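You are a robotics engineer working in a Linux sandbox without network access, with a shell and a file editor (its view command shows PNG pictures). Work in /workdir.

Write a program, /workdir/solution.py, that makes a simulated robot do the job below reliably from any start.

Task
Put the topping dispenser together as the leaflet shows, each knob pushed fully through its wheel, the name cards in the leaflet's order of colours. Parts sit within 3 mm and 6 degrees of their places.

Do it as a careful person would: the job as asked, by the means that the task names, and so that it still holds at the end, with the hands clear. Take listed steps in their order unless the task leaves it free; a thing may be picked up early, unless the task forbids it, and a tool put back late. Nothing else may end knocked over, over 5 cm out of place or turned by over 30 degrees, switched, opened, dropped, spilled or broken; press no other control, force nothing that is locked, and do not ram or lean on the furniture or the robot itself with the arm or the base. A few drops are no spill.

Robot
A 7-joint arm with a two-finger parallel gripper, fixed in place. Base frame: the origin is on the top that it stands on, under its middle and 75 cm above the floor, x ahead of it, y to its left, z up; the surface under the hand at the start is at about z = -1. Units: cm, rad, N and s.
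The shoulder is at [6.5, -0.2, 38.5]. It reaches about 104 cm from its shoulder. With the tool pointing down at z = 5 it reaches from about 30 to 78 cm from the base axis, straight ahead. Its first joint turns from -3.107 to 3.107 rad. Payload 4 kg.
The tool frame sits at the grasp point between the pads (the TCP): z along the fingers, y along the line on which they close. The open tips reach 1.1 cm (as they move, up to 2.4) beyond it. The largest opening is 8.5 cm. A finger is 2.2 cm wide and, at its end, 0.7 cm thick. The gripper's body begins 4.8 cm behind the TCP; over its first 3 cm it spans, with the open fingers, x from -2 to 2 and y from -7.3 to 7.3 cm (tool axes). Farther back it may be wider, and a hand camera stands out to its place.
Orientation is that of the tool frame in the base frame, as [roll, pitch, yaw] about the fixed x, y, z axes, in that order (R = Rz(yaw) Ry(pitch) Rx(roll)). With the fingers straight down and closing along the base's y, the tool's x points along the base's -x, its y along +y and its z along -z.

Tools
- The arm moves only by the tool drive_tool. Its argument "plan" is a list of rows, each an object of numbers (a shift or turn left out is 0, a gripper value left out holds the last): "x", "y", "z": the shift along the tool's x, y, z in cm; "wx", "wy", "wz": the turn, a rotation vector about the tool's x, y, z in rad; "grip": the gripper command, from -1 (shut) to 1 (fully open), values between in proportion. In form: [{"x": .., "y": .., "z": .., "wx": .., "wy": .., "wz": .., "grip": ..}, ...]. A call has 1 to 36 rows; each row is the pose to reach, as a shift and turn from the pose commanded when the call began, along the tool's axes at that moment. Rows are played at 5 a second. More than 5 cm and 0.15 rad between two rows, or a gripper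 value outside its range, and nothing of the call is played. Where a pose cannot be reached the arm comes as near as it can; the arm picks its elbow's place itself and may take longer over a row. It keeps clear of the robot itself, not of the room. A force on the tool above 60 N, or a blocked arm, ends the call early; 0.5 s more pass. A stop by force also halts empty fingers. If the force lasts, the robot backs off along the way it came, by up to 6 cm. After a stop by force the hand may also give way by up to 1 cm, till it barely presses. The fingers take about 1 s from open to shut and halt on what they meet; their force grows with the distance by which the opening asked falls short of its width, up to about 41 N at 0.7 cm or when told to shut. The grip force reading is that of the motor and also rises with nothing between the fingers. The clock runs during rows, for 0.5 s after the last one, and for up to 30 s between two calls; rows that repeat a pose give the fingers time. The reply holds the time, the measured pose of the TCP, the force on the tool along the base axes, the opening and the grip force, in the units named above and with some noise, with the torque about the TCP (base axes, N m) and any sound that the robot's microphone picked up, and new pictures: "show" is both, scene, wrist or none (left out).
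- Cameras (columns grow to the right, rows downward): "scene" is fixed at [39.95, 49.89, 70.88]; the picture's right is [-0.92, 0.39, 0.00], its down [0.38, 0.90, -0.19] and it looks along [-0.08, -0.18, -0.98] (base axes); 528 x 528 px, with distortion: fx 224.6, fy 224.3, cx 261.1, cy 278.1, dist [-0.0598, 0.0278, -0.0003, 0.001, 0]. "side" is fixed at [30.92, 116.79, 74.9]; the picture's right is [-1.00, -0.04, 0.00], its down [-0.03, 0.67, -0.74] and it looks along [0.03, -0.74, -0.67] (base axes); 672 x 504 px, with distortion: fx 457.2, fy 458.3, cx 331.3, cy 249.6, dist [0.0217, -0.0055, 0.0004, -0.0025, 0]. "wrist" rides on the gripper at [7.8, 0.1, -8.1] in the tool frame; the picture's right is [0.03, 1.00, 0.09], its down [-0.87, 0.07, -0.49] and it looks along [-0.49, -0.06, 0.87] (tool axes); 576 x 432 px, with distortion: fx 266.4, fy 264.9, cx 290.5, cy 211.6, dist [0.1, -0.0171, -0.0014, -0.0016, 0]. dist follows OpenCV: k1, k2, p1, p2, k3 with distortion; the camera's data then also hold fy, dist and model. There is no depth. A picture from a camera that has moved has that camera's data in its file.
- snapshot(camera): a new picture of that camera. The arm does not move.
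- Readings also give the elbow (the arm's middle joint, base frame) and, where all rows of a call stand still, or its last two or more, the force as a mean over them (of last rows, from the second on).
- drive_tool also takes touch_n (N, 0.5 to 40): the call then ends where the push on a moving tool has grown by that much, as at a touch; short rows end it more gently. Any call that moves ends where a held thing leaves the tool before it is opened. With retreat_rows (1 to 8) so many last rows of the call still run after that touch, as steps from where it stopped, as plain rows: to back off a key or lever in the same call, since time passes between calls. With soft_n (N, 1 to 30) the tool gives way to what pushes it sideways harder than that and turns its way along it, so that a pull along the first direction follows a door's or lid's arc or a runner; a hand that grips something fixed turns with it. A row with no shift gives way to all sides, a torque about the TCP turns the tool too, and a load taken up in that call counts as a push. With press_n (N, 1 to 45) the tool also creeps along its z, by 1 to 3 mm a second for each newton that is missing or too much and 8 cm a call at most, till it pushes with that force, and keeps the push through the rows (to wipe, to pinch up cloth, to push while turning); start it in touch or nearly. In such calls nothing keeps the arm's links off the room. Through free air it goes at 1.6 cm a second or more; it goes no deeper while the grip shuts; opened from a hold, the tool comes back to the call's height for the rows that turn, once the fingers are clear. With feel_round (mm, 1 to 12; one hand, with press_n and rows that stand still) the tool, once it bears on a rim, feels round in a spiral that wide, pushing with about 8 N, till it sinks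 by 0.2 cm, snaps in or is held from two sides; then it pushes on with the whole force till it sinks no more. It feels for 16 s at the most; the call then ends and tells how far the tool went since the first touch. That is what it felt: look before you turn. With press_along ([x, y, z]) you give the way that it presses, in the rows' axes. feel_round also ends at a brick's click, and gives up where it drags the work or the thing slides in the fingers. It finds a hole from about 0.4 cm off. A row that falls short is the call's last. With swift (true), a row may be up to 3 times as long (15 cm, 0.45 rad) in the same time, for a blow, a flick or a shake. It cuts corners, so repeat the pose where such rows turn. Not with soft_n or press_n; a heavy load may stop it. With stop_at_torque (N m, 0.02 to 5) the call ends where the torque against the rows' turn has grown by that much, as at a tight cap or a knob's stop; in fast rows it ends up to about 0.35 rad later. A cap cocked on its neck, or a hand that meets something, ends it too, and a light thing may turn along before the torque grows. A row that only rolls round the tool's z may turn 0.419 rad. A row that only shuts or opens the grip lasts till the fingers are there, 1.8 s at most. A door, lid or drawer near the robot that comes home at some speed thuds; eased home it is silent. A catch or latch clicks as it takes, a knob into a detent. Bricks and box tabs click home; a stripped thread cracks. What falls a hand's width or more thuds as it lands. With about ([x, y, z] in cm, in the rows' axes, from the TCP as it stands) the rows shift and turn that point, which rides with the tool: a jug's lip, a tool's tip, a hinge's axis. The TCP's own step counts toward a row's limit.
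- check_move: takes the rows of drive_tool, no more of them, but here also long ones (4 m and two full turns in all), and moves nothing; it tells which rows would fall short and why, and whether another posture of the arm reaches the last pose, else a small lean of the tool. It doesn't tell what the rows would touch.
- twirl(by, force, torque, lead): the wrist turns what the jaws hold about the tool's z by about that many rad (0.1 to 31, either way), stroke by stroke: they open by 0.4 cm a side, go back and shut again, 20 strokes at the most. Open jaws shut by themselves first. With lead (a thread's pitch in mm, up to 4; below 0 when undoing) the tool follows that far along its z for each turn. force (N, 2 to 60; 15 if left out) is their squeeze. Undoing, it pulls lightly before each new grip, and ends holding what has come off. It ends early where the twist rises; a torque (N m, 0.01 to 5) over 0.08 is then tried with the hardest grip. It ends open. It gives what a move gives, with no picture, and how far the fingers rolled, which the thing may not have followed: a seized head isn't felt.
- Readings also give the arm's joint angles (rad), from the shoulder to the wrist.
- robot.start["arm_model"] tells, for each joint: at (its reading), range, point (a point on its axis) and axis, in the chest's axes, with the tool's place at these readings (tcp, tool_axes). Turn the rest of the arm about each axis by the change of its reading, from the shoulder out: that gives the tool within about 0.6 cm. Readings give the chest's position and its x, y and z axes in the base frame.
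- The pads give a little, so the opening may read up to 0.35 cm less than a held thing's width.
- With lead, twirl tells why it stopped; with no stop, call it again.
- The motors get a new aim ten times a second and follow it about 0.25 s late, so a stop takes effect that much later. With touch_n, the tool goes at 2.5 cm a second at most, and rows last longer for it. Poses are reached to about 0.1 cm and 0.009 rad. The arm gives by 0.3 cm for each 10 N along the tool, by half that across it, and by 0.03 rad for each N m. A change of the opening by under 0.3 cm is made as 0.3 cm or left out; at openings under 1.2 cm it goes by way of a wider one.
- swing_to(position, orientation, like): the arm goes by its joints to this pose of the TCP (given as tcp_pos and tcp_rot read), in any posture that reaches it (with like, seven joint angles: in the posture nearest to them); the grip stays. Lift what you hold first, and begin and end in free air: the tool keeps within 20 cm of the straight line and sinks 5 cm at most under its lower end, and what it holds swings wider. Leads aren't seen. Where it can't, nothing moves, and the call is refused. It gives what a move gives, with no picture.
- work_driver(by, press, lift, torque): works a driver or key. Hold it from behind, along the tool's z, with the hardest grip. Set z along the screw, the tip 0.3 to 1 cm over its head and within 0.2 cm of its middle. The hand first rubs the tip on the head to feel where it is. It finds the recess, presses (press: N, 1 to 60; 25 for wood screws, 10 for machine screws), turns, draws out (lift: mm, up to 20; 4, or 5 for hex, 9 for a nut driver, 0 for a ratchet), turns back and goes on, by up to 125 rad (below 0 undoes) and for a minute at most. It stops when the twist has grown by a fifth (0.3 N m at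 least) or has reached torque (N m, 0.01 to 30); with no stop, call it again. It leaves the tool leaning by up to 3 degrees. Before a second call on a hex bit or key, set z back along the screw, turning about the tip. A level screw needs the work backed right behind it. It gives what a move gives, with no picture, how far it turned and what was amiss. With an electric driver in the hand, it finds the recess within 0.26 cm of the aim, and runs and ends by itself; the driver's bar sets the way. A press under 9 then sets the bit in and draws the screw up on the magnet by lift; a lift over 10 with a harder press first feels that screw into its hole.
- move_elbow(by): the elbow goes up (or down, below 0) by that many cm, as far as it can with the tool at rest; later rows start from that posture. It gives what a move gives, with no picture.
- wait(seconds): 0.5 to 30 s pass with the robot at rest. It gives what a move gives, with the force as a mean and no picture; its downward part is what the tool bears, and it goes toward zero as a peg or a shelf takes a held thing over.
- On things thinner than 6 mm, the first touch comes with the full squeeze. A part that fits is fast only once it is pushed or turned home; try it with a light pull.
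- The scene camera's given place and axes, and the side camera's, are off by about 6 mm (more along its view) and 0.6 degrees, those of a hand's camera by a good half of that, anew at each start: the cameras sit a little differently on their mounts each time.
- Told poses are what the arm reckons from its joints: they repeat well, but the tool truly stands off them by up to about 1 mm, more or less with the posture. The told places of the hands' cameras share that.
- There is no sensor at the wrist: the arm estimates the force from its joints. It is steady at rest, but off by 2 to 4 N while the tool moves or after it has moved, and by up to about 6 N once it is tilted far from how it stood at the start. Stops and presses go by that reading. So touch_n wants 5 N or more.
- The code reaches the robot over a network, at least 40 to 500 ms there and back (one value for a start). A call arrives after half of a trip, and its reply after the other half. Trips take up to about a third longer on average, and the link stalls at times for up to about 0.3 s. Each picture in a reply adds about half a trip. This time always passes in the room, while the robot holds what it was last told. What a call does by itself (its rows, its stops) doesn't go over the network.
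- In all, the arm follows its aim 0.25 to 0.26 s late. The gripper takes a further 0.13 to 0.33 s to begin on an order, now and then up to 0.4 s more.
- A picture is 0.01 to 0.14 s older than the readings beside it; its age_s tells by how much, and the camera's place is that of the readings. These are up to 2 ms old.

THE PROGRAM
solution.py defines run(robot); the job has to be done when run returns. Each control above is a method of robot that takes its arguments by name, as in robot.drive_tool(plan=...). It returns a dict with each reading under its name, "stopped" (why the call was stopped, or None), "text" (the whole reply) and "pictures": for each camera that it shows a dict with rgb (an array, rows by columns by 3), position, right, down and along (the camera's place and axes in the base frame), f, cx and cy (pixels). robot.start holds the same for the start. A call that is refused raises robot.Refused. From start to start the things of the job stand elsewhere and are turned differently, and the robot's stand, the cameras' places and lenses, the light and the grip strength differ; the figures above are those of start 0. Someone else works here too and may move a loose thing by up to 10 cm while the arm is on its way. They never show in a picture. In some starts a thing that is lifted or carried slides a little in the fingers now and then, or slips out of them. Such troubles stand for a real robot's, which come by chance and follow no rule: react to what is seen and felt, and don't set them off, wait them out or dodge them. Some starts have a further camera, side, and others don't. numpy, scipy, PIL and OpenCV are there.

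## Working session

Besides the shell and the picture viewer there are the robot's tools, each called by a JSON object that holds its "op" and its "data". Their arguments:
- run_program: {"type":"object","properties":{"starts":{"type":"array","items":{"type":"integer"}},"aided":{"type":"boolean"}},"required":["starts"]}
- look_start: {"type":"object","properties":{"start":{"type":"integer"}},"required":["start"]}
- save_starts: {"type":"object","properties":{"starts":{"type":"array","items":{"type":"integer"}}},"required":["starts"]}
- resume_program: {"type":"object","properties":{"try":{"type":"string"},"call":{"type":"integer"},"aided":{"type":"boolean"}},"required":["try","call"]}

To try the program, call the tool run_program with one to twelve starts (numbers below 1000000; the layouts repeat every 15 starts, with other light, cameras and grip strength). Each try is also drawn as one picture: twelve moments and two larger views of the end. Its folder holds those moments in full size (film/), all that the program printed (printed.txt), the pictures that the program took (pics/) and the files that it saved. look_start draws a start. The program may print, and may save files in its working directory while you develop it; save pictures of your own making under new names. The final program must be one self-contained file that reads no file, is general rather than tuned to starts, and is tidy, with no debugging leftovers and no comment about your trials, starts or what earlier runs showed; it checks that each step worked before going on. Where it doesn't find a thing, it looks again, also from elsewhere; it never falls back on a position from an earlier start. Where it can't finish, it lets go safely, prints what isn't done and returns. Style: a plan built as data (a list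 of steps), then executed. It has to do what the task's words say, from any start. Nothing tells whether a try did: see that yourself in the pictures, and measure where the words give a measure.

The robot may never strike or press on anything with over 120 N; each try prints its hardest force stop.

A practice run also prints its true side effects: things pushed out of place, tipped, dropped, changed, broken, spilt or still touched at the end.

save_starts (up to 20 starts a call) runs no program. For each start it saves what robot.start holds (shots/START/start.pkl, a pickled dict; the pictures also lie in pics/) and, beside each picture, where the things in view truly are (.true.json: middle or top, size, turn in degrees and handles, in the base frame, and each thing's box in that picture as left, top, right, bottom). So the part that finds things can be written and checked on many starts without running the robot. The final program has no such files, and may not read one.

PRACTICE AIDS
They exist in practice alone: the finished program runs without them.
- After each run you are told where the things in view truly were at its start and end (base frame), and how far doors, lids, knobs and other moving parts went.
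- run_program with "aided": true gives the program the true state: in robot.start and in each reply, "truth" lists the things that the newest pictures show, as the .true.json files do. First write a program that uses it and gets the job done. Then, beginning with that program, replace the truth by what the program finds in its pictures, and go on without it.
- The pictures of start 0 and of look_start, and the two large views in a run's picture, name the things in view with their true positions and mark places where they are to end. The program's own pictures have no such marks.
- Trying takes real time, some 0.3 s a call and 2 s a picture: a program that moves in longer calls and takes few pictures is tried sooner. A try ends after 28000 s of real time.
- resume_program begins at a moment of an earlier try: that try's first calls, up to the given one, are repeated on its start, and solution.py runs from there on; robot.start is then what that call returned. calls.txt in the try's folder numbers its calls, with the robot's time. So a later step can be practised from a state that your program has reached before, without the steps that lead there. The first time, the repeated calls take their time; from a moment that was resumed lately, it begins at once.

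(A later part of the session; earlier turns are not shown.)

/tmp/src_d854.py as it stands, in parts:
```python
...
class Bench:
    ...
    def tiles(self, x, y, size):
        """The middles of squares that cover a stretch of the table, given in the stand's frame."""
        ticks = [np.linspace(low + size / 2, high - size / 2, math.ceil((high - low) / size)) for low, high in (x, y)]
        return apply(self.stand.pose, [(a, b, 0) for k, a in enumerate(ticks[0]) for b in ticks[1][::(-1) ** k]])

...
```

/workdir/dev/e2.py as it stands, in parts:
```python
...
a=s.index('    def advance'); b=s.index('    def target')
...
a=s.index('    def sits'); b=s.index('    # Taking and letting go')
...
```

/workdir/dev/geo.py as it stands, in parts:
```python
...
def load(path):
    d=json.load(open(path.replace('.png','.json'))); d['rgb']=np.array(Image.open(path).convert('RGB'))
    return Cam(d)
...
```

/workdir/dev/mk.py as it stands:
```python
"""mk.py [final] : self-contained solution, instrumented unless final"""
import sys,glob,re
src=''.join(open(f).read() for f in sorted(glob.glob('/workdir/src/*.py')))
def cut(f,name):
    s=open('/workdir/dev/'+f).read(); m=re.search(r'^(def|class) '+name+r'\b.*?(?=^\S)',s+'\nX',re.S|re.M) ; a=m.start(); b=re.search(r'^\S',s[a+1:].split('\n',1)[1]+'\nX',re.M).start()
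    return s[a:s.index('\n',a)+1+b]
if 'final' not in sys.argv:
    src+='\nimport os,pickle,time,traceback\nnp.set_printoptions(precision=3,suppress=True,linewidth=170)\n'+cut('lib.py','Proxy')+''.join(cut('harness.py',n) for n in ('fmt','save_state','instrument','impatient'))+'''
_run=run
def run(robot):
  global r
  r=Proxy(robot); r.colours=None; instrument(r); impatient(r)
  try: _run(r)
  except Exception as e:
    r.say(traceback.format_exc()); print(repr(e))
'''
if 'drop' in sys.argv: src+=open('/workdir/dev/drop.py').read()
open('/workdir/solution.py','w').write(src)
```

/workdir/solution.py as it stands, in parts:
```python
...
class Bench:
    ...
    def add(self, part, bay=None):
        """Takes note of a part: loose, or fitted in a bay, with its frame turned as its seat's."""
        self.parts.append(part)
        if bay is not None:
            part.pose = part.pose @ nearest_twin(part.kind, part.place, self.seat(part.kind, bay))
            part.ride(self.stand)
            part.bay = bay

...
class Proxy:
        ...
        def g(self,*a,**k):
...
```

```bash
cd /workdir/dev; python slips.py 061; python mk.py final; cd ..; cp solution.py /tmp/solution_final_a.py; wc -l solution.py; sed -n 1,32p solution.py; awk 'length>120' solution.py; grep -n -i -E "print\(|open\(|pickle|import os|truth|debug|todo|trial|earlier run|start [0-9]|imwrite|sleep" solution.py; python -m pyflakes solution.py 2>&1 | head; python - <<'E'
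import ast,re
s=open('/workdir/solution.py').read(); t=ast.parse(s)
names=set()
for n in ast.walk(t):
    if isinstance(n,(ast.FunctionDef,ast.ClassDef)): names.add(n.name)
    if isinstance(n,(ast.Import,ast.ImportFrom)): names|={(a.asname or a.name) for a in n.names}
for n in t.body:
    if isinstance(n,ast.Assign): names|={x.id for g in n.targets for x in ast.walk(g) if isinstance(x,ast.Name)}
print('unused:',[k for k in names if len(re.findall(r'\b'+re.escape(k)+r'\b',s))<2 and not k.startswith('__')])
E
cd /tmp && python -c "
import runpy,time; t=time.time(); g=runpy.run_path('/workdir/solution.py'); print('loads', round(time.time()-t,1),'s', callable(g['run']))"
```

```text
061_115 156 chute t0 73 23 5 : 75 20 13 -> 63 14 15 dr 15/36 7.4s F 18 | 64 15 3 | 1. thud
2613 solution.py
import contextlib
import copy
import functools
import itertools
import math
from dataclasses import dataclass, field, replace

import cv2
import numpy as np
from scipy import ndimage
from scipy.spatial import ConvexHull
from scipy.spatial.distance import cdist
from scipy.spatial.transform import Rotation

# ----------------------------------------------------------------------------------------------
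# Rigid transforms (4 x 4, cm)
# ----------------------------------------------------------------------------------------------

X, Y, Z = np.eye(3)
DEG = math.pi / 180


def rotation(vector):
    return cv2.Rodrigues(np.array(vector, float))[0]


def rotation_vector(matrix):
    return Rotation.from_matrix(matrix).as_rotvec()


def frame(position=(0, 0, 0), axes=None):
    pose = np.eye(4)
516:        trial = Body(body.shape, frame(middle) @ turn(Z, yaw) @ moved(body.place, -middle))
517:        colours = view.expect(inner, [trial, *ground])[0] - background
2559:        print(f"Nothing is done: {reason}.")
2613:            print(f"Not done: {step}: {reason}.")
python3.13: No module named pyflakes
unused: []
loads 0.4 s True
```

{"op": "run_program", "data": {"starts": [118,119,120,121,122,123,124,125,126,127]}}

```text
start 118: the program ran to its end; ended at 2034 s after 740 calls; force stops 0; side effects: none; picture: runs/062_start118/film.png
truly, at the start (base frame, cm): topping dispenser stand middle [32.4, -9.7, 4.1], turned 49.0 degrees; crumb catcher middle [43.3, -25.1, 0.6], turned 37.0 degrees; granola name card middle [64.5, 11.3, 1.9], turned 38.0 degrees; wheel chute middle [73.7, -4.7, 3.1], turned 38.0 degrees; portion wheel middle [61.8, 25.9, 1.9], turned 15.0 degrees; dispenser knob middle [62.6, 1.2, 1.9], turned 108.0 degrees; topping hopper middle [14.9, -50.1, 5.6], turned 48.0 degrees; hopper lid middle [23.9, -41.5, 1.5], turned 34.0 degrees; raisins name card middle [58.5, 6.5, 1.9], turned -142.0 degrees; wheel chute middle [83.5, 1.4, 3.1], turned 41.0 degrees; portion wheel middle [64.6, -9.7, 1.9], turned 13.0 degrees; dispenser knob middle [68.7, 6.0, 2.1], turned 38.0 degrees; topping hopper middle [4.3, -39.9, 5.6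], turned 36.0 degrees; hopper lid middle [18.2, -30.8, 1.5], turned 30.0 degrees; almonds name card middle [70.5, 16.0, 1.9], turned 38.0 degrees; wheel chute middle [47.2, 7.8, 3.1], turned 50.0 degrees
truly, at the end (base frame, cm): topping dispenser stand middle [32.3, -9.6, 4.1], turned 49.0 degrees; crumb catcher middle [33.3, -10.3, 1.2], turned 49.0 degrees; granola name card middle [29.3, -20.9, 8.1], turned 49.0 degrees; wheel chute middle [31.3, -8.8, 10.1], turned 48.0 degrees; portion wheel middle [24.4, -16.6, 12.0], turned 49.0 degrees; dispenser knob middle [39.3, -1.7, 11.9], turned 50.0 degrees; topping hopper middle [38.1, -0.7, 18.5], turned 49.0 degrees; hopper lid middle [38.2, -0.8, 25.1], turned 49.0 degrees; raisins name card middle [36.2, -12.9, 8.1], turned -131.0 degrees; wheel chute middle [38.1, -0.8, 10.1], turned 49.0 degrees; portion wheel middle [31.3, -8.7, 11.9], turned 48.0 degrees; dispenser knob middle [32.5, -9.7, 11.9], turned 48.0 degrees; topping hopper middle [24.5, -16.6, 18.5], turned 48.0 degrees; hopper lid middle [31.2, -8.7, 25.1], turned 48.0 degrees; almonds name card middle [43.0, -5.0, 8.1], turned -131.0 degrees; wheel chute middle [24.4, -16.6, 10.1], turned 49.0 degrees

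start 119: the program ran to its end; ended at 1889 s after 792 calls; force stops 0; side effects: none; picture: runs/062_start119/film.png
truly, at the start (base frame, cm): topping dispenser stand middle [22.5, 20.6, 4.0], turned 105.0 degrees; crumb catcher middle [39.7, 18.6, 0.5], turned 100.0 degrees; granola name card middle [27.1, 50.2, 1.8], turned -82.0 degrees; wheel chute middle [11.9, 46.4, 3.0], turned 108.0 degrees; portion wheel middle [14.1, 54.2, 1.8], turned 97.0 degrees; dispenser knob middle [33.2, 50.3, 2.0], turned 111.0 degrees; topping hopper middle [48.6, -19.6, 5.5], turned 109.0 degrees; hopper lid middle [46.5, -4.9, 1.4], turned 106.0 degrees; raisins name card middle [26.1, 57.7, 1.8], turned 96.0 degrees; wheel chute middle [32.5, 39.8, 3.0], turned 45.0 degrees; portion wheel middle [8.8, 64.8, 1.8], turned 58.0 degrees; dispenser knob middle [32.7, 58.6, 2.0], turned 98.0 degrees; topping hopper middle [32.0, -18.2, 5.5], turned 105.0 degrees; hopper lid middle [33.2, -3.4, 1.4], turned 81.0 degrees; almonds name card middle [25.1, 65.2, 1.8], turned -82.0 degrees; wheel chute middle [46.3, 44.1, 3.0], turned 91.0 degrees
truly, at the end (base frame, cm): topping dispenser stand middle [22.2, 20.5, 4.0], turned 105.0 degrees; crumb catcher middle [23.3, 20.9, 1.1], turned 105.0 degrees; granola name card middle [29.9, 11.7, 8.0], turned -75.0 degrees; wheel chute middle [20.9, 20.1, 10.0], turned 105.0 degrees; portion wheel middle [23.6, 10.0, 11.9], turned 106.0 degrees; dispenser knob middle [25.1, 10.5, 11.8], turned 106.0 degrees; topping hopper middle [20.8, 20.2, 18.4], turned 105.0 degrees; hopper lid middle [18.2, 30.2, 25.0], turned 105.0 degrees; raisins name card middle [27.2, 21.9, 8.0], turned 105.0 degrees; wheel chute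 middle [23.7, 10.0, 10.0], turned 105.0 degrees; portion wheel middle [20.9, 20.2, 11.9], turned 106.0 degrees; dispenser knob middle [22.4, 20.6, 11.8], turned 105.0 degrees; topping hopper middle [18.2, 30.3, 18.4], turned 105.0 degrees; hopper lid middle [20.8, 20.1, 25.0], turned 105.0 degrees; almonds name card middle [24.3, 32.0, 8.0], turned 106.0 degrees; wheel chute middle [18.2, 30.3, 10.0], turned 105.0 degrees

start 120: the program ran to its end; ended at 1818 s after 766 calls; force stops 0; side effects: none; picture: runs/062_start120/film.png
truly, at the start (base frame, cm): topping dispenser stand middle [27.9, 28.1, 3.3], turned 101.0 degrees; crumb catcher middle [40.9, 36.1, -0.2], turned 104.0 degrees; granola name card middle [22.5, 56.2, 1.1], turned 107.0 degrees; wheel chute middle [11.3, 48.4, 2.3], turned 77.0 degrees; portion wheel middle [39.1, 63.4, 1.1], turned 90.0 degrees; dispenser knob middle [28.0, 60.0, 1.3], turned 58.0 degrees; topping hopper middle [55.9, -3.0, 4.8], turned 91.0 degrees; hopper lid middle [48.1, 14.1, 0.7], turned 123.0 degrees; raisins name card middle [20.2, 63.5, 1.1], turned -73.0 degrees; wheel chute middle [8.5, 60.3, 2.3], turned 85.0 degrees; portion wheel middle [37.9, 70.3, 1.1], turned 115.0 degrees; dispenser knob middle [25.8, 66.4, 1.3], turned 98.0 degrees; topping hopper middle [42.0, -8.4, 4.8], turned 98.0 degrees; hopper lid middle [36.8, 2.7, 0.7], turned 76.0 degrees; almonds name card middle [17.9, 70.7, 1.1], turned 107.0 degrees; wheel chute middle [9.6, 72.6, 2.3], turned 130.0 degrees
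truly, at the end (base frame, cm): topping dispenser stand middle [27.8, 28.1, 3.3], turned 101.0 degrees; crumb catcher middle [28.9, 28.5, 0.4], turned 101.0 degrees; granola name card middle [34.9, 18.8, 7.3], turned 101.0 degrees; wheel chute middle [26.4, 27.9, 9.3], turned 101.0 degrees; portion wheel middle [28.5, 17.7, 11.1], turned 108.0 degrees; dispenser knob middle [28.0, 28.2, 11.1], turned 101.0 degrees; topping hopper middle [26.4, 28.0, 17.7], turned 101.0 degrees; hopper lid middle [26.3, 28.0, 24.3], turned 101.0 degrees; raisins name card middle [32.8, 29.1, 7.3], turned 101.0 degrees; wheel chute middle [28.5, 17.6, 9.3], turned 102.0 degrees; portion wheel middle [26.5, 27.9, 11.2], turned 100.0 degrees; dispenser knob middle [30.0, 18.0, 11.1], turned 103.0 degrees; topping hopper middle [24.4, 38.2, 17.7], turned 102.0 degrees; hopper lid middle [24.3, 38.2, 24.3], turned 101.0 degrees; almonds name card middle [30.7, 39.4, 7.3], turned -79.0 degrees; wheel chute middle [24.4, 38.2, 9.3], turned 102.0 degrees

start 121: the program ran to its end; ended at 2089 s after 731 calls; force stops 0; side effects: none; picture: runs/062_start121/film.png
truly, at the start (base frame, cm): topping dispenser stand middle [28.4, 21.9, 4.0], turned 84.0 degrees; crumb catcher middle [50.3, 18.8, 0.5], turned 85.0 degrees; granola name card middle [35.8, 53.5, 1.8], turned 81.0 degrees; wheel chute middle [24.2, 47.5, 3.0], turned 94.0 degrees; portion wheel middle [22.6, 66.7, 1.8], turned 70.0 degrees; dispenser knob middle [39.9, 44.1, 2.0], turned 102.0 degrees; topping hopper middle [52.4, -19.1, 5.5], turned 91.0 degrees; hopper lid middle [51.0, -7.4, 1.4], turned 87.0 degrees; raisins name card middle [34.5, 46.0, 1.8], turned -99.0 degrees; wheel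 chute middle [29.2, 55.5, 3.0], turned 62.0 degrees; portion wheel middle [53.4, 56.4, 1.8], turned 104.0 degrees; dispenser knob middle [41.3, 50.6, 2.0], turned 98.0 degrees; topping hopper middle [38.7, -15.8, 5.5], turned 95.0 degrees; hopper lid middle [39.9, -2.9, 1.4], turned 78.0 degrees; almonds name card middle [37.0, 61.0, 1.8], turned 81.0 degrees; wheel chute middle [54.7, 44.6, 3.0], turned 73.0 degrees
truly, at the end (base frame, cm): topping dispenser stand middle [28.2, 22.0, 4.0], turned 84.0 degrees; crumb catcher middle [29.4, 21.8, 1.1], turned 84.0 degrees; granola name card middle [32.1, 10.9, 8.0], turned 83.0 degrees; wheel chute middle [26.8, 22.1, 10.0], turned 84.0 degrees; portion wheel middle [25.6, 11.7, 11.9], turned 85.0 degrees; dispenser knob middle [27.2, 11.6, 11.8], turned 85.0 degrees; topping hopper middle [28.0, 32.6, 18.4], turned 84.0 degrees; hopper lid middle [28.0, 32.7, 25.0], turned 84.0 degrees; raisins name card middle [33.2, 21.5, 8.0], turned -96.0 degrees; wheel chute middle [28.0, 32.5, 10.0], turned 84.0 degrees; portion wheel middle [26.7, 22.1, 11.8], turned 84.0 degrees; dispenser knob middle [28.3, 21.9, 11.8], turned 83.0 degrees; topping hopper middle [26.8, 22.1, 18.4], turned 84.0 degrees; hopper lid middle [26.7, 22.1, 25.0], turned 84.0 degrees; almonds name card middle [34.4, 31.8, 8.0], turned -96.0 degrees; wheel chute middle [25.6, 11.7, 10.0], turned 84.0 degrees

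start 122: the program ran to its end; ended at 2245 s after 818 calls; force stops 0; side effects: none; picture: runs/062_start122/film.png
truly, at the start (base frame, cm): topping dispenser stand middle [36.2, 12.7, 4.3], turned 46.0 degrees; crumb catcher middle [56.3, 0.2, 0.8], turned 55.0 degrees; granola name card middle [66.5, 37.0, 2.1], turned -127.0 degrees; wheel chute middle [83.8, 28.5, 3.3], turned 58.0 degrees; portion wheel middle [54.6, 39.5, 2.1], turned 27.0 degrees; dispenser knob middle [64.1, 21.9, 2.2], turned 57.0 degrees; topping hopper middle [33.7, -33.9, 5.7], turned 60.0 degrees; hopper lid middle [44.6, -23.7, 1.6], turned 33.0 degrees; raisins name card middle [61.9, 30.9, 2.1], turned 53.0 degrees; wheel chute middle [75.3, 14.3, 3.3], turned 13.0 degrees; portion wheel middle [81.6, 22.1, 2.1], turned 58.0 degrees; dispenser knob middle [67.2, 26.0, 2.2], turned 51.0 degrees; topping hopper middle [23.5, -29.6, 5.7], turned 47.0 degrees; hopper lid middle [34.5, -16.7, 1.6], turned 55.0 degrees; almonds name card middle [57.3, 24.8, 2.1], turned 53.0 degrees; wheel chute middle [62.5, 45.6, 3.3], turned 89.0 degrees
truly, at the end (base frame, cm): topping dispenser stand middle [36.0, 12.9, 4.3], turned 46.0 degrees; crumb catcher middle [36.7, 12.0, 1.4], turned 46.0 degrees; granola name card middle [32.5, 1.8, 8.3], turned 46.0 degrees; wheel chute middle [42.2, 21.4, 10.3], turned 46.0 degrees; portion wheel middle [27.7, 6.3, 12.2], turned 50.0 degrees; dispenser knob middle [28.8, 5.2, 12.1], turned 50.0 degrees; topping hopper middle [35.0, 13.9, 18.7], turned 47.0 degrees; hopper lid middle [42.4, 21.5, 25.3], turned 46.0 degrees; raisins name card middle [39.7, 9.4, 8.3], turned -134.0 degrees; wheel chute middle [27.8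, 6.3, 10.3], turned 47.0 degrees; portion wheel middle [42.1, 21.4, 12.2], turned 50.0 degrees; dispenser knob middle [36.1, 12.9, 12.1], turned 53.0 degrees; topping hopper middle [42.3, 21.5, 18.7], turned 46.0 degrees; hopper lid middle [35.1, 13.9, 25.3], turned 47.0 degrees; almonds name card middle [46.9, 17.0, 8.3], turned 46.0 degrees; wheel chute middle [35.0, 13.9, 10.3], turned 46.0 degrees

start 123: the program ran to its end; ended at 1956 s after 778 calls; force stops 0; side effects: none; picture: runs/062_start123/film.png
truly, at the start (base frame, cm): topping dispenser stand middle [28.1, 13.4, 4.3], turned 88.0 degrees; crumb catcher middle [49.3, 15.3, 0.8], turned 98.0 degrees; granola name card middle [31.6, 46.4, 2.1], turned -88.0 degrees; wheel chute middle [26.1, 38.5, 3.3], turned 99.0 degrees; portion wheel middle [51.5, 39.2, 2.0], turned 81.0 degrees; dispenser knob middle [39.4, 46.2, 2.2], turned 101.0 degrees; topping hopper middle [53.3, -22.7, 5.7], turned 75.0 degrees; hopper lid middle [49.5, -7.4, 1.6], turned 76.0 degrees; raisins name card middle [31.0, 61.6, 2.1], turned -88.0 degrees; wheel chute middle [20.8, 49.4, 3.3], turned 65.0 degrees; portion wheel middle [19.3, 62.3, 2.0], turned 96.0 degrees; dispenser knob middle [37.5, 52.0, 2.2], turned 87.0 degrees; topping hopper middle [35.5, -21.6, 5.7], turned 96.0 degrees; hopper lid middle [37.2, -10.5, 1.6], turned 90.0 degrees; almonds name card middle [31.3, 54.0, 2.1], turned -88.0 degrees; wheel chute middle [51.5, 46.5, 3.3], turned 73.0 degrees
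truly, at the end (base frame, cm): topping dispenser stand middle [27.8, 13.5, 4.3], turned 89.0 degrees; crumb catcher middle [29.0, 13.5, 1.4], turned 89.0 degrees; granola name card middle [32.6, 2.8, 8.3], turned -92.0 degrees; wheel chute middle [26.1, 2.9, 10.3], turned 89.0 degrees; portion wheel middle [26.2, 3.0, 12.1], turned 89.0 degrees; dispenser knob middle [27.7, 3.0, 12.1], turned 89.0 degrees; topping hopper middle [26.4, 13.6, 18.7], turned 88.0 degrees; hopper lid middle [26.4, 13.6, 25.3], turned 88.0 degrees; raisins name card middle [32.9, 13.3, 8.3], turned 89.0 degrees; wheel chute middle [26.4, 13.5, 10.3], turned 88.0 degrees; portion wheel middle [26.4, 13.6, 12.1], turned 99.0 degrees; dispenser knob middle [27.9, 13.5, 12.1], turned 95.0 degrees; topping hopper middle [26.7, 24.1, 18.7], turned 88.0 degrees; hopper lid middle [26.8, 24.1, 25.3], turned 88.0 degrees; almonds name card middle [33.1, 23.8, 8.3], turned -92.0 degrees; wheel chute middle [26.7, 24.0, 10.3], turned 88.0 degrees

start 124: the program ran to its end; ended at 1741 s after 771 calls; force stops 0; side effects: none; picture: runs/062_start124/film.png
truly, at the start (base frame, cm): topping dispenser stand middle [26.3, 23.4, 3.9], turned 89.0 degrees; crumb catcher middle [47.1, 16.3, 0.4], turned 82.0 degrees; granola name card middle [33.7, 58.0, 1.7], turned 88.0 degrees; wheel chute middle [25.2, 45.9, 2.9], turned 72.0 degrees; portion wheel middle [51.7, 46.0, 1.7], turned 84.0 degrees; dispenser knob middle [39.8, 51.4, 1.9], turned 61.0 degrees; topping hopper middle [48.6, -21.2, 5.4], turned 93.0 degrees; hopper lid middle [50.5, -7.3, 1.3], turned 76.0 degrees; raisins name card middle [33.9, 65.6, 1.7], turned 88.0 degrees; wheel chute middle [56.2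, 52.7, 2.9], turned 78.0 degrees; portion wheel middle [20.9, 56.6, 1.7], turned 68.0 degrees; dispenser knob middle [39.7, 56.6, 1.9], turned 85.0 degrees; topping hopper middle [38.0, -16.7, 5.4], turned 79.0 degrees; hopper lid middle [38.6, -4.2, 1.3], turned 75.0 degrees; almonds name card middle [33.4, 50.4, 1.7], turned -92.0 degrees; wheel chute middle [26.9, 66.5, 2.9], turned 83.0 degrees
truly, at the end (base frame, cm): topping dispenser stand middle [26.1, 23.4, 3.9], turned 89.0 degrees; crumb catcher middle [27.3, 23.3, 1.0], turned 89.0 degrees; granola name card middle [31.1, 12.9, 7.9], turned -91.0 degrees; wheel chute middle [24.8, 23.5, 9.9], turned 88.0 degrees; portion wheel middle [24.5, 13.0, 11.8], turned 90.0 degrees; dispenser knob middle [26.4, 23.4, 11.7], turned 89.0 degrees; topping hopper middle [25.0, 34.0, 18.3], turned 89.0 degrees; hopper lid middle [25.0, 34.0, 24.9], turned 89.0 degrees; raisins name card middle [31.3, 23.4, 7.9], turned -91.0 degrees; wheel chute middle [25.0, 33.9, 9.9], turned 89.0 degrees; portion wheel middle [24.8, 23.5, 11.8], turned 89.0 degrees; dispenser knob middle [26.1, 12.9, 11.7], turned 89.0 degrees; topping hopper middle [24.8, 23.5, 18.3], turned 88.0 degrees; hopper lid middle [24.8, 23.6, 24.9], turned 88.0 degrees; almonds name card middle [31.4, 33.9, 7.9], turned -91.0 degrees; wheel chute middle [24.6, 12.9, 9.9], turned 89.0 degrees

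start 125: the program ran to its end; ended at 2042 s after 874 calls; force stops 0; side effects: none; picture: runs/062_start125/film.png
truly, at the start (base frame, cm): topping dispenser stand middle [30.9, -1.0, 3.6], turned 49.0 degrees; crumb catcher middle [47.5, -15.8, 0.1], turned 27.0 degrees; granola name card middle [55.0, 13.4, 1.4], turned -133.0 degrees; wheel chute middle [46.7, 15.7, 2.6], turned 61.0 degrees; portion wheel middle [51.3, 22.8, 1.3], turned 40.0 degrees; dispenser knob middle [60.1, 9.8, 1.5], turned 59.0 degrees; topping hopper middle [19.3, -46.3, 5.0], turned 45.0 degrees; hopper lid middle [29.6, -36.3, 0.9], turned 40.0 degrees; raisins name card middle [60.2, 18.9, 1.4], turned -133.0 degrees; wheel chute middle [63.6, -2.4, 2.6], turned 13.0 degrees; portion wheel middle [72.5, -1.1, 1.3], turned 23.0 degrees; dispenser knob middle [65.1, 14.3, 1.5], turned 47.0 degrees; topping hopper middle [10.6, -36.7, 5.0], turned 62.0 degrees; hopper lid middle [23.2, -26.2, 0.9], turned 35.0 degrees; almonds name card middle [65.5, 24.4, 1.4], turned -133.0 degrees; wheel chute middle [81.3, 7.9, 2.6], turned 48.0 degrees
truly, at the end (base frame, cm): topping dispenser stand middle [30.7, -0.8, 3.6], turned 48.0 degrees; crumb catcher middle [31.6, -1.7, 0.7], turned 48.0 degrees; granola name card middle [27.6, -12.1, 7.6], turned -132.0 degrees; wheel chute middle [29.7, 0.0, 9.6], turned 48.0 degrees; portion wheel middle [22.8, -7.7, 11.4], turned 49.0 degrees; dispenser knob middle [23.9, -8.7, 11.3], turned 49.0 degrees; topping hopper middle [36.8, 7.8, 18.0], turned 48.0 degrees; hopper lid middle [36.8, 7.8, 24.6], turned 48.0 degrees; raisins name card middle [34.6, -4.3, 7.6], turned -132.0 degrees; wheel chute middle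 [22.8, -7.8, 9.6], turned 48.0 degrees; portion wheel middle [36.8, 8.0, 11.4], turned 49.0 degrees; dispenser knob middle [30.9, -0.9, 11.3], turned 49.0 degrees; topping hopper middle [29.7, 0.1, 18.0], turned 48.0 degrees; hopper lid middle [29.7, 0.2, 24.6], turned 49.0 degrees; almonds name card middle [41.5, 3.6, 7.6], turned 48.0 degrees; wheel chute middle [36.8, 7.9, 9.6], turned -132.0 degrees

start 126: the program ran to its end; ended at 2881 s after 1018 calls; force stops 0; side effects: none; picture: runs/062_start126/film.png
truly, at the start (base frame, cm): topping dispenser stand middle [38.2, 5.9, 4.2], turned 72.0 degrees; crumb catcher middle [50.8, -8.2, 0.7], turned 54.0 degrees; granola name card middle [62.2, 36.3, 2.0], turned -115.0 degrees; wheel chute middle [49.8, 27.9, 3.2], turned 45.0 degrees; portion wheel middle [72.3, 12.4, 1.9], turned 99.0 degrees; dispenser knob middle [62.8, 21.0, 2.1], turned 40.0 degrees; topping hopper middle [36.1, -42.0, 5.6], turned 37.0 degrees; hopper lid middle [41.6, -29.1, 1.5], turned 60.0 degrees; raisins name card middle [55.9, 22.5, 2.0], turned -115.0 degrees; wheel chute middle [53.4, 36.3, 3.2], turned 54.0 degrees; portion wheel middle [77.8, 17.3, 1.9], turned 50.0 degrees; dispenser knob middle [65.7, 25.8, 2.1], turned 75.0 degrees; topping hopper middle [21.5, -36.5, 5.6], turned 55.0 degrees; hopper lid middle [27.4, -23.4, 1.5], turned 69.0 degrees; almonds name card middle [59.0, 29.4, 2.0], turned -115.0 degrees; wheel chute middle [58.6, 44.1, 3.2], turned 31.0 degrees
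truly, at the end (base frame, cm): topping dispenser stand middle [38.1, 6.0, 4.2], turned 72.0 degrees; crumb catcher middle [39.2, 5.5, 1.3], turned 72.0 degrees; granola name card middle [39.8, -5.6, 8.2], turned 72.0 degrees; wheel chute middle [36.8, 6.5, 10.2], turned 72.0 degrees; portion wheel middle [33.6, -3.5, 12.0], turned 77.0 degrees; dispenser knob middle [41.4, 16.1, 11.9], turned 73.0 degrees; topping hopper middle [36.9, 6.5, 18.6], turned 73.0 degrees; hopper lid middle [36.9, 6.4, 25.2], turned 72.0 degrees; raisins name card middle [42.9, 4.4, 8.2], turned -108.0 degrees; wheel chute middle [33.7, -3.5, 10.2], turned 73.0 degrees; portion wheel middle [36.8, 6.4, 12.0], turned 72.0 degrees; dispenser knob middle [35.1, -3.9, 11.9], turned 73.0 degrees; topping hopper middle [40.0, 16.5, 18.6], turned 73.0 degrees; hopper lid middle [39.9, 16.5, 25.2], turned 72.0 degrees; almonds name card middle [46.1, 14.4, 8.2], turned 72.0 degrees; wheel chute middle [40.0, 16.5, 10.2], turned 72.0 degrees

start 127: the program ran to its end; ended at 1927 s after 818 calls; force stops 0; side effects: none; picture: runs/062_start127/film.png
truly, at the start (base frame, cm): topping dispenser stand middle [32.8, 15.6, 3.5], turned 81.0 degrees; crumb catcher middle [49.2, 14.8, 0.0], turned 91.0 degrees; granola name card middle [31.9, 54.5, 1.3], turned -84.0 degrees; wheel chute middle [51.6, 49.6, 2.5], turned 91.0 degrees; portion wheel middle [25.0, 59.7, 1.2], turned 93.0 degrees; dispenser knob middle [39.6, 39.0, 1.4], turned 106.0 degrees; topping hopper middle [48.6, -24.5, 4.9], turned 62.0 degrees; hopper lid middle [48.9, -7.0, 0.8], turned 98.0 degrees; raisins name card middle [33.5, 39.4, 1.3], turned -83.0 degrees; wheel chute middle [25.1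, 47.9, 2.5], turned 95.0 degrees; portion wheel middle [26.7, 40.4, 1.2], turned 91.0 degrees; dispenser knob middle [39.3, 47.6, 1.4], turned 96.0 degrees; topping hopper middle [35.4, -22.5, 4.9], turned 87.0 degrees; hopper lid middle [36.2, -8.2, 0.8], turned 93.0 degrees; almonds name card middle [32.7, 46.9, 1.3], turned -84.0 degrees; wheel chute middle [51.6, 40.6, 2.5], turned 79.0 degrees
truly, at the end (base frame, cm): topping dispenser stand middle [32.6, 15.6, 3.5], turned 81.0 degrees; crumb catcher middle [33.8, 15.6, 0.6], turned 81.0 degrees; granola name card middle [36.1, 4.5, 7.5], turned 81.0 degrees; wheel chute middle [31.4, 15.8, 9.5], turned 81.0 degrees; portion wheel middle [31.3, 15.9, 11.3], turned 82.0 degrees; dispenser knob middle [34.3, 25.9, 11.3], turned 81.0 degrees; topping hopper middle [31.4, 15.9, 17.9], turned 81.0 degrees; hopper lid middle [31.4, 16.0, 24.5], turned 81.0 degrees; raisins name card middle [37.8, 14.9, 7.5], turned -99.0 degrees; wheel chute middle [32.9, 26.2, 9.5], turned 81.0 degrees; portion wheel middle [29.6, 5.5, 11.4], turned 82.0 degrees; dispenser knob middle [31.2, 5.2, 11.3], turned 81.0 degrees; topping hopper middle [32.8, 26.3, 17.9], turned 81.0 degrees; hopper lid middle [32.8, 26.3, 24.5], turned 81.0 degrees; almonds name card middle [39.3, 25.3, 7.5], turned -99.0 degrees; wheel chute middle [29.7, 5.4, 9.5], turned 81.0 degrees
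```

```bash
cd /workdir && cmp solution.py /tmp/solution_final_a.py && echo same; ls -d runs/062*; for d in runs/062*; do echo $d $(wc -l < $d/calls.txt); cat $d/printed.txt | head -20; done; ls runs/062_start126
```

```text
same
runs/062_start118
runs/062_start119
runs/062_start120
runs/062_start121
runs/062_start122
runs/062_start123
runs/062_start124
runs/062_start125
runs/062_start126
runs/062_start127
runs/062_start118 740
runs/062_start119 791
runs/062_start120 766
runs/062_start121 731
runs/062_start122 818
runs/062_start123 777
runs/062_start124 770
runs/062_start125 874
runs/062_start126 1012
runs/062_start127 817
calls.txt
film
film.png
pics
printed.txt
solution.py
```

View /workdir/runs/062_start126/film.png

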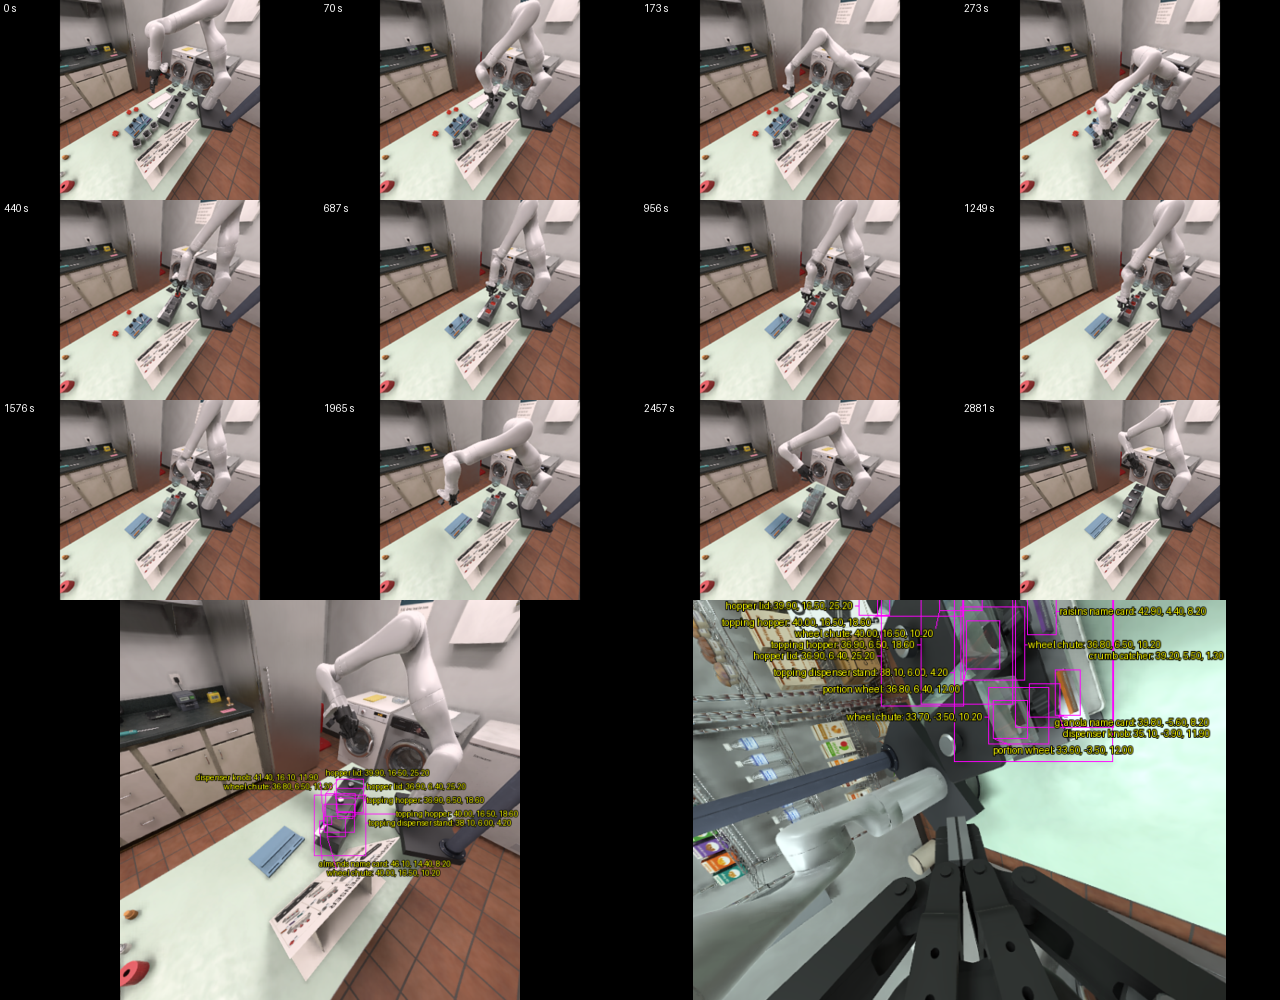

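```bash
cd /workdir && head -20 runs/062_start126/calls.txt | cut -c1-260; for d in runs/062*; do echo $d thud: $(grep -ci "thud" $d/calls.txt) left: $(grep -ciE "left the|leaves|slip" $d/calls.txt); done
```

```text
1 2.9 s swing_to
2 3.2 s snapshot
3 9.7 s swing_to
4 10.0 s snapshot
5 14.6 s swing_to
6 15.0 s snapshot
7 18.1 s swing_to
8 18.5 s snapshot
9 21.7 s swing_to
10 22.0 s snapshot
11 25.2 s swing_to
12 25.5 s snapshot
13 27.9 s swing_to
14 28.2 s snapshot
15 31.1 s swing_to
16 31.4 s snapshot
17 34.5 s swing_to
18 34.8 s snapshot
19 39.0 s swing_to
20 39.3 s snapshot
runs/062_start118 thud: 0 left: 0
runs/062_start119 thud: 0 left: 0
runs/062_start120 thud: 0 left: 0
runs/062_start121 thud: 0 left: 0
runs/062_start122 thud: 0 left: 0
runs/062_start123 thud: 0 left: 0
runs/062_start124 thud: 0 left: 0
runs/062_start125 thud: 0 left: 0
runs/062_start126 thud: 0 left: 0
runs/062_start127 thud: 0 left: 0
```

```bash
cd /workdir && for d in runs/062*; do echo $d $(ls $d/pics/*.png 2>/dev/null | wc -l) $(tail -1 $d/calls.txt); done; ls runs/062_start126/pics | head -8; ls runs/062_start126/pics | tail -6; ls runs/062_start126/film; cat runs/062_start126/pics/$(ls runs/062_start126/pics | grep json | tail -1); ls dev
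```

```text
runs/062_start118 262 740 2033.8 s swing_to
runs/062_start119 281 791 1889.3 s swing_to
runs/062_start120 265 766 1817.9 s swing_to
runs/062_start121 259 731 2088.3 s swing_to
runs/062_start122 290 818 2244.8 s swing_to
runs/062_start123 268 777 1956.2 s swing_to
runs/062_start124 270 770 1741.3 s swing_to
runs/062_start125 304 874 2041.5 s swing_to
runs/062_start126 356 1012 2880.8 s swing_to
runs/062_start127 284 817 1926.5 s swing_to
000_scene.json
000_scene.png
000_side.json
000_side.png
000_wrist.json
000_wrist.png
002_wrist.json
002_wrist.png
992_wrist.json
992_wrist.png
995_wrist.json
995_wrist.png
999_wrist.json
999_wrist.png
00_0s.png
01_70s.png
02_173s.png
03_273s.png
04_440s.png
05_687s.png
06_956s.png
07_1249s.png
08_1576s.png
09_1965s.png
10_2457s.png
11_2881s.png
{"position": [66.76, 17.67, 8.84], "right": [-0.4509, -0.8886, 0.0843], "down": [-0.3989, 0.2852, 0.8715], "along": [-0.7985, 0.3594, -0.4831], "f": 215.3, "cx": 276.3, "cy": 209.3, "fy": 215.0, "dist": [0.0629, -0.0015, -0.0002, 0.0002, 0], "model": "radial", "age_s": 0.032}__pycache__
ag.py
ba.py
cardp.py
cases.py
creep.py
drop.py
drv.py
dry.py
dryc.py
dryk.py
dryr.py
dryt.py
e1.py
e2.py
e3.py
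e4.py
e5.py
e6.py
e7.py
ed.py
exp50.py
firstmove.py
fling.py
full.py
geo.py
harness.py
hb.py
hh.py
hh2.py
kin.py
kx.py
l2.py
l3.py
l4.py
l5.py
l6.py
l7.py
lg.sh
lib.py
ln.sh
loc.py
lv.py
m1.py
m2.py
m3.py
m4.py
mc.py
mk.py
mock.py
mont.py
mv.py
pfit.py
ramps.py
remap.py
res.py
routes.py
sb.py
slides.py
slips.py
sup.py
t1.py
t10.py
t11.py
t12.py
t13.py
t14.py
t15.py
t2.py
t20.py
t21.py
t22.py
t23.py
t24.py
t3.py
t30.py
t31.py
t32.py
t33.py
t34.py
t35.py
t36.py
t37.py
t38.py
t39.py
t4.py
t40.py
t41.py
t42.py
t43.py
t44.py
t45.py
t46.py
t47.py
t48.py
t49.py
t5.py
t6.py
t7.py
t8.py
t9.py
top.py
topv.py
tr.py
x007.npy
```

```bash
cd /workdir && cat > /tmp/track.py <<'E'
import json,glob,os,numpy as np,cv2
rows=[]
for s in range(118,128):
    d=f'runs/062_start{s}'
    fs=sorted(glob.glob(d+'/pics/*_wrist.json'),key=lambda f:int(os.path.basename(f).split('_')[0]))
    im=np.full((130,1500,3),255,np.uint8)
    for k in range(0,1050,100):
        cv2.line(im,(int(k*1.45),0),(int(k*1.45),130),(220,220,220),1); cv2.putText(im,str(k),(int(k*1.45)+2,126),0,.35,(0,0,0))
    for f in fs:
        n=int(os.path.basename(f).split('_')[0]); j=json.load(open(f))
        cv2.circle(im,(int(n*1.45),int(120-j['position'][2]*2)),2,(0,0,255) if j['along'][2]>-.6 else (255,0,0),-1)
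    cv2.putText(im,str(s),(1450,15),0,.5,(0,0,0)); im[-1]=0
    rows.append(im)
cv2.imwrite('/tmp/track062.png',np.vstack(rows))
E
python /tmp/track.py
```

```text
(no output)
```

View /tmp/track062.png

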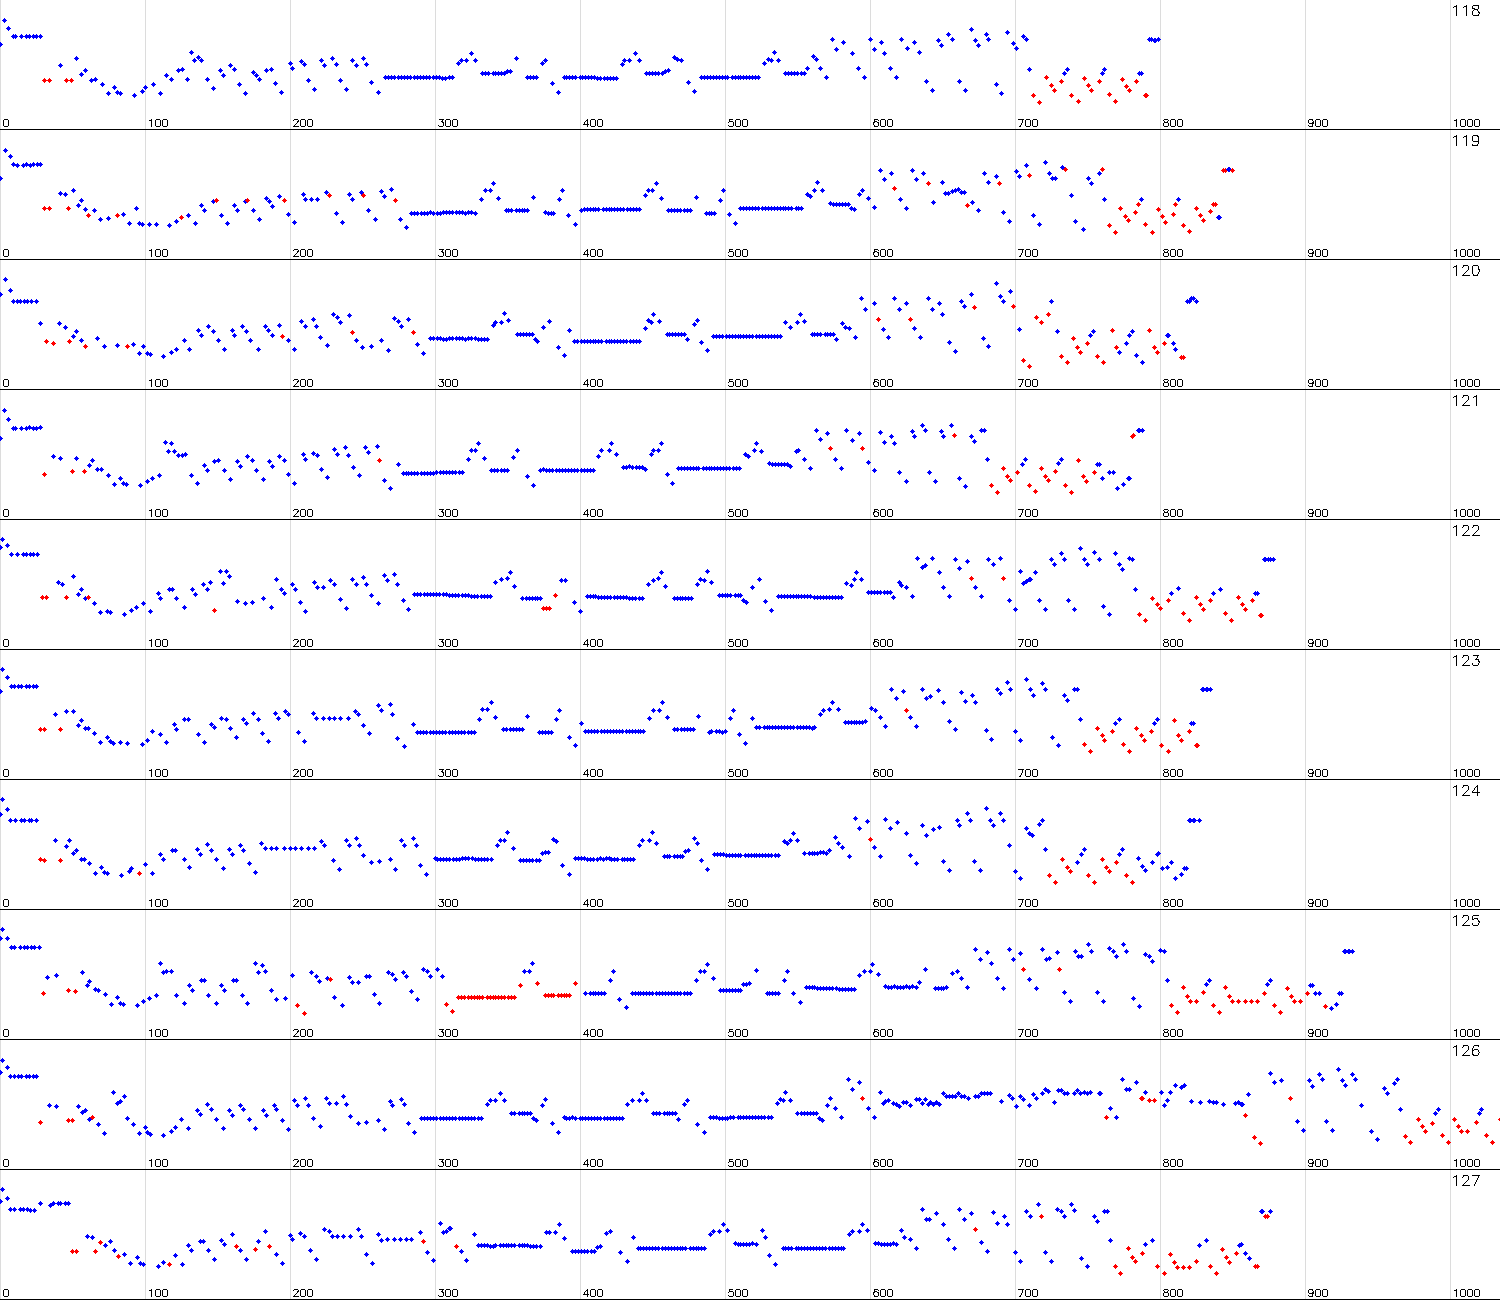

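```bash
cd /workdir && cat > /tmp/mm.py <<'E'
import sys,glob,os,cv2,numpy as np
out=sys.argv[1]; tiles=[]
for spec in sys.argv[2:]:
    s,a,b=map(int,spec.split(':'))
    fs=sorted(glob.glob(f'runs/062_start{s}/pics/*_wrist.png'),key=lambda f:int(os.path.basename(f).split('_')[0]))
    for f in fs:
        n=int(os.path.basename(f).split('_')[0])
        if a<=n<=b:
            im=cv2.resize(cv2.imread(f),(256,192),interpolation=cv2.INTER_AREA)
            cv2.putText(im,f'{s}:{n}',(3,14),0,.5,(0,0,0),3); cv2.putText(im,f'{s}:{n}',(3,14),0,.5,(0,255,255),1)
            tiles.append(im)
c=7
while len(tiles)%c: tiles.append(np.zeros_like(tiles[0]))
cv2.imwrite(out,np.vstack([np.hstack(tiles[i:i+c]) for i in range(0,len(tiles),c)])); print(len(tiles))
E
python /tmp/mm.py /tmp/m126.png 126:578:632 126:752:800 126:848:905; python /tmp/mm.py /tmp/m125.png 125:108:235 125:830:880
```

```text
49
56
```

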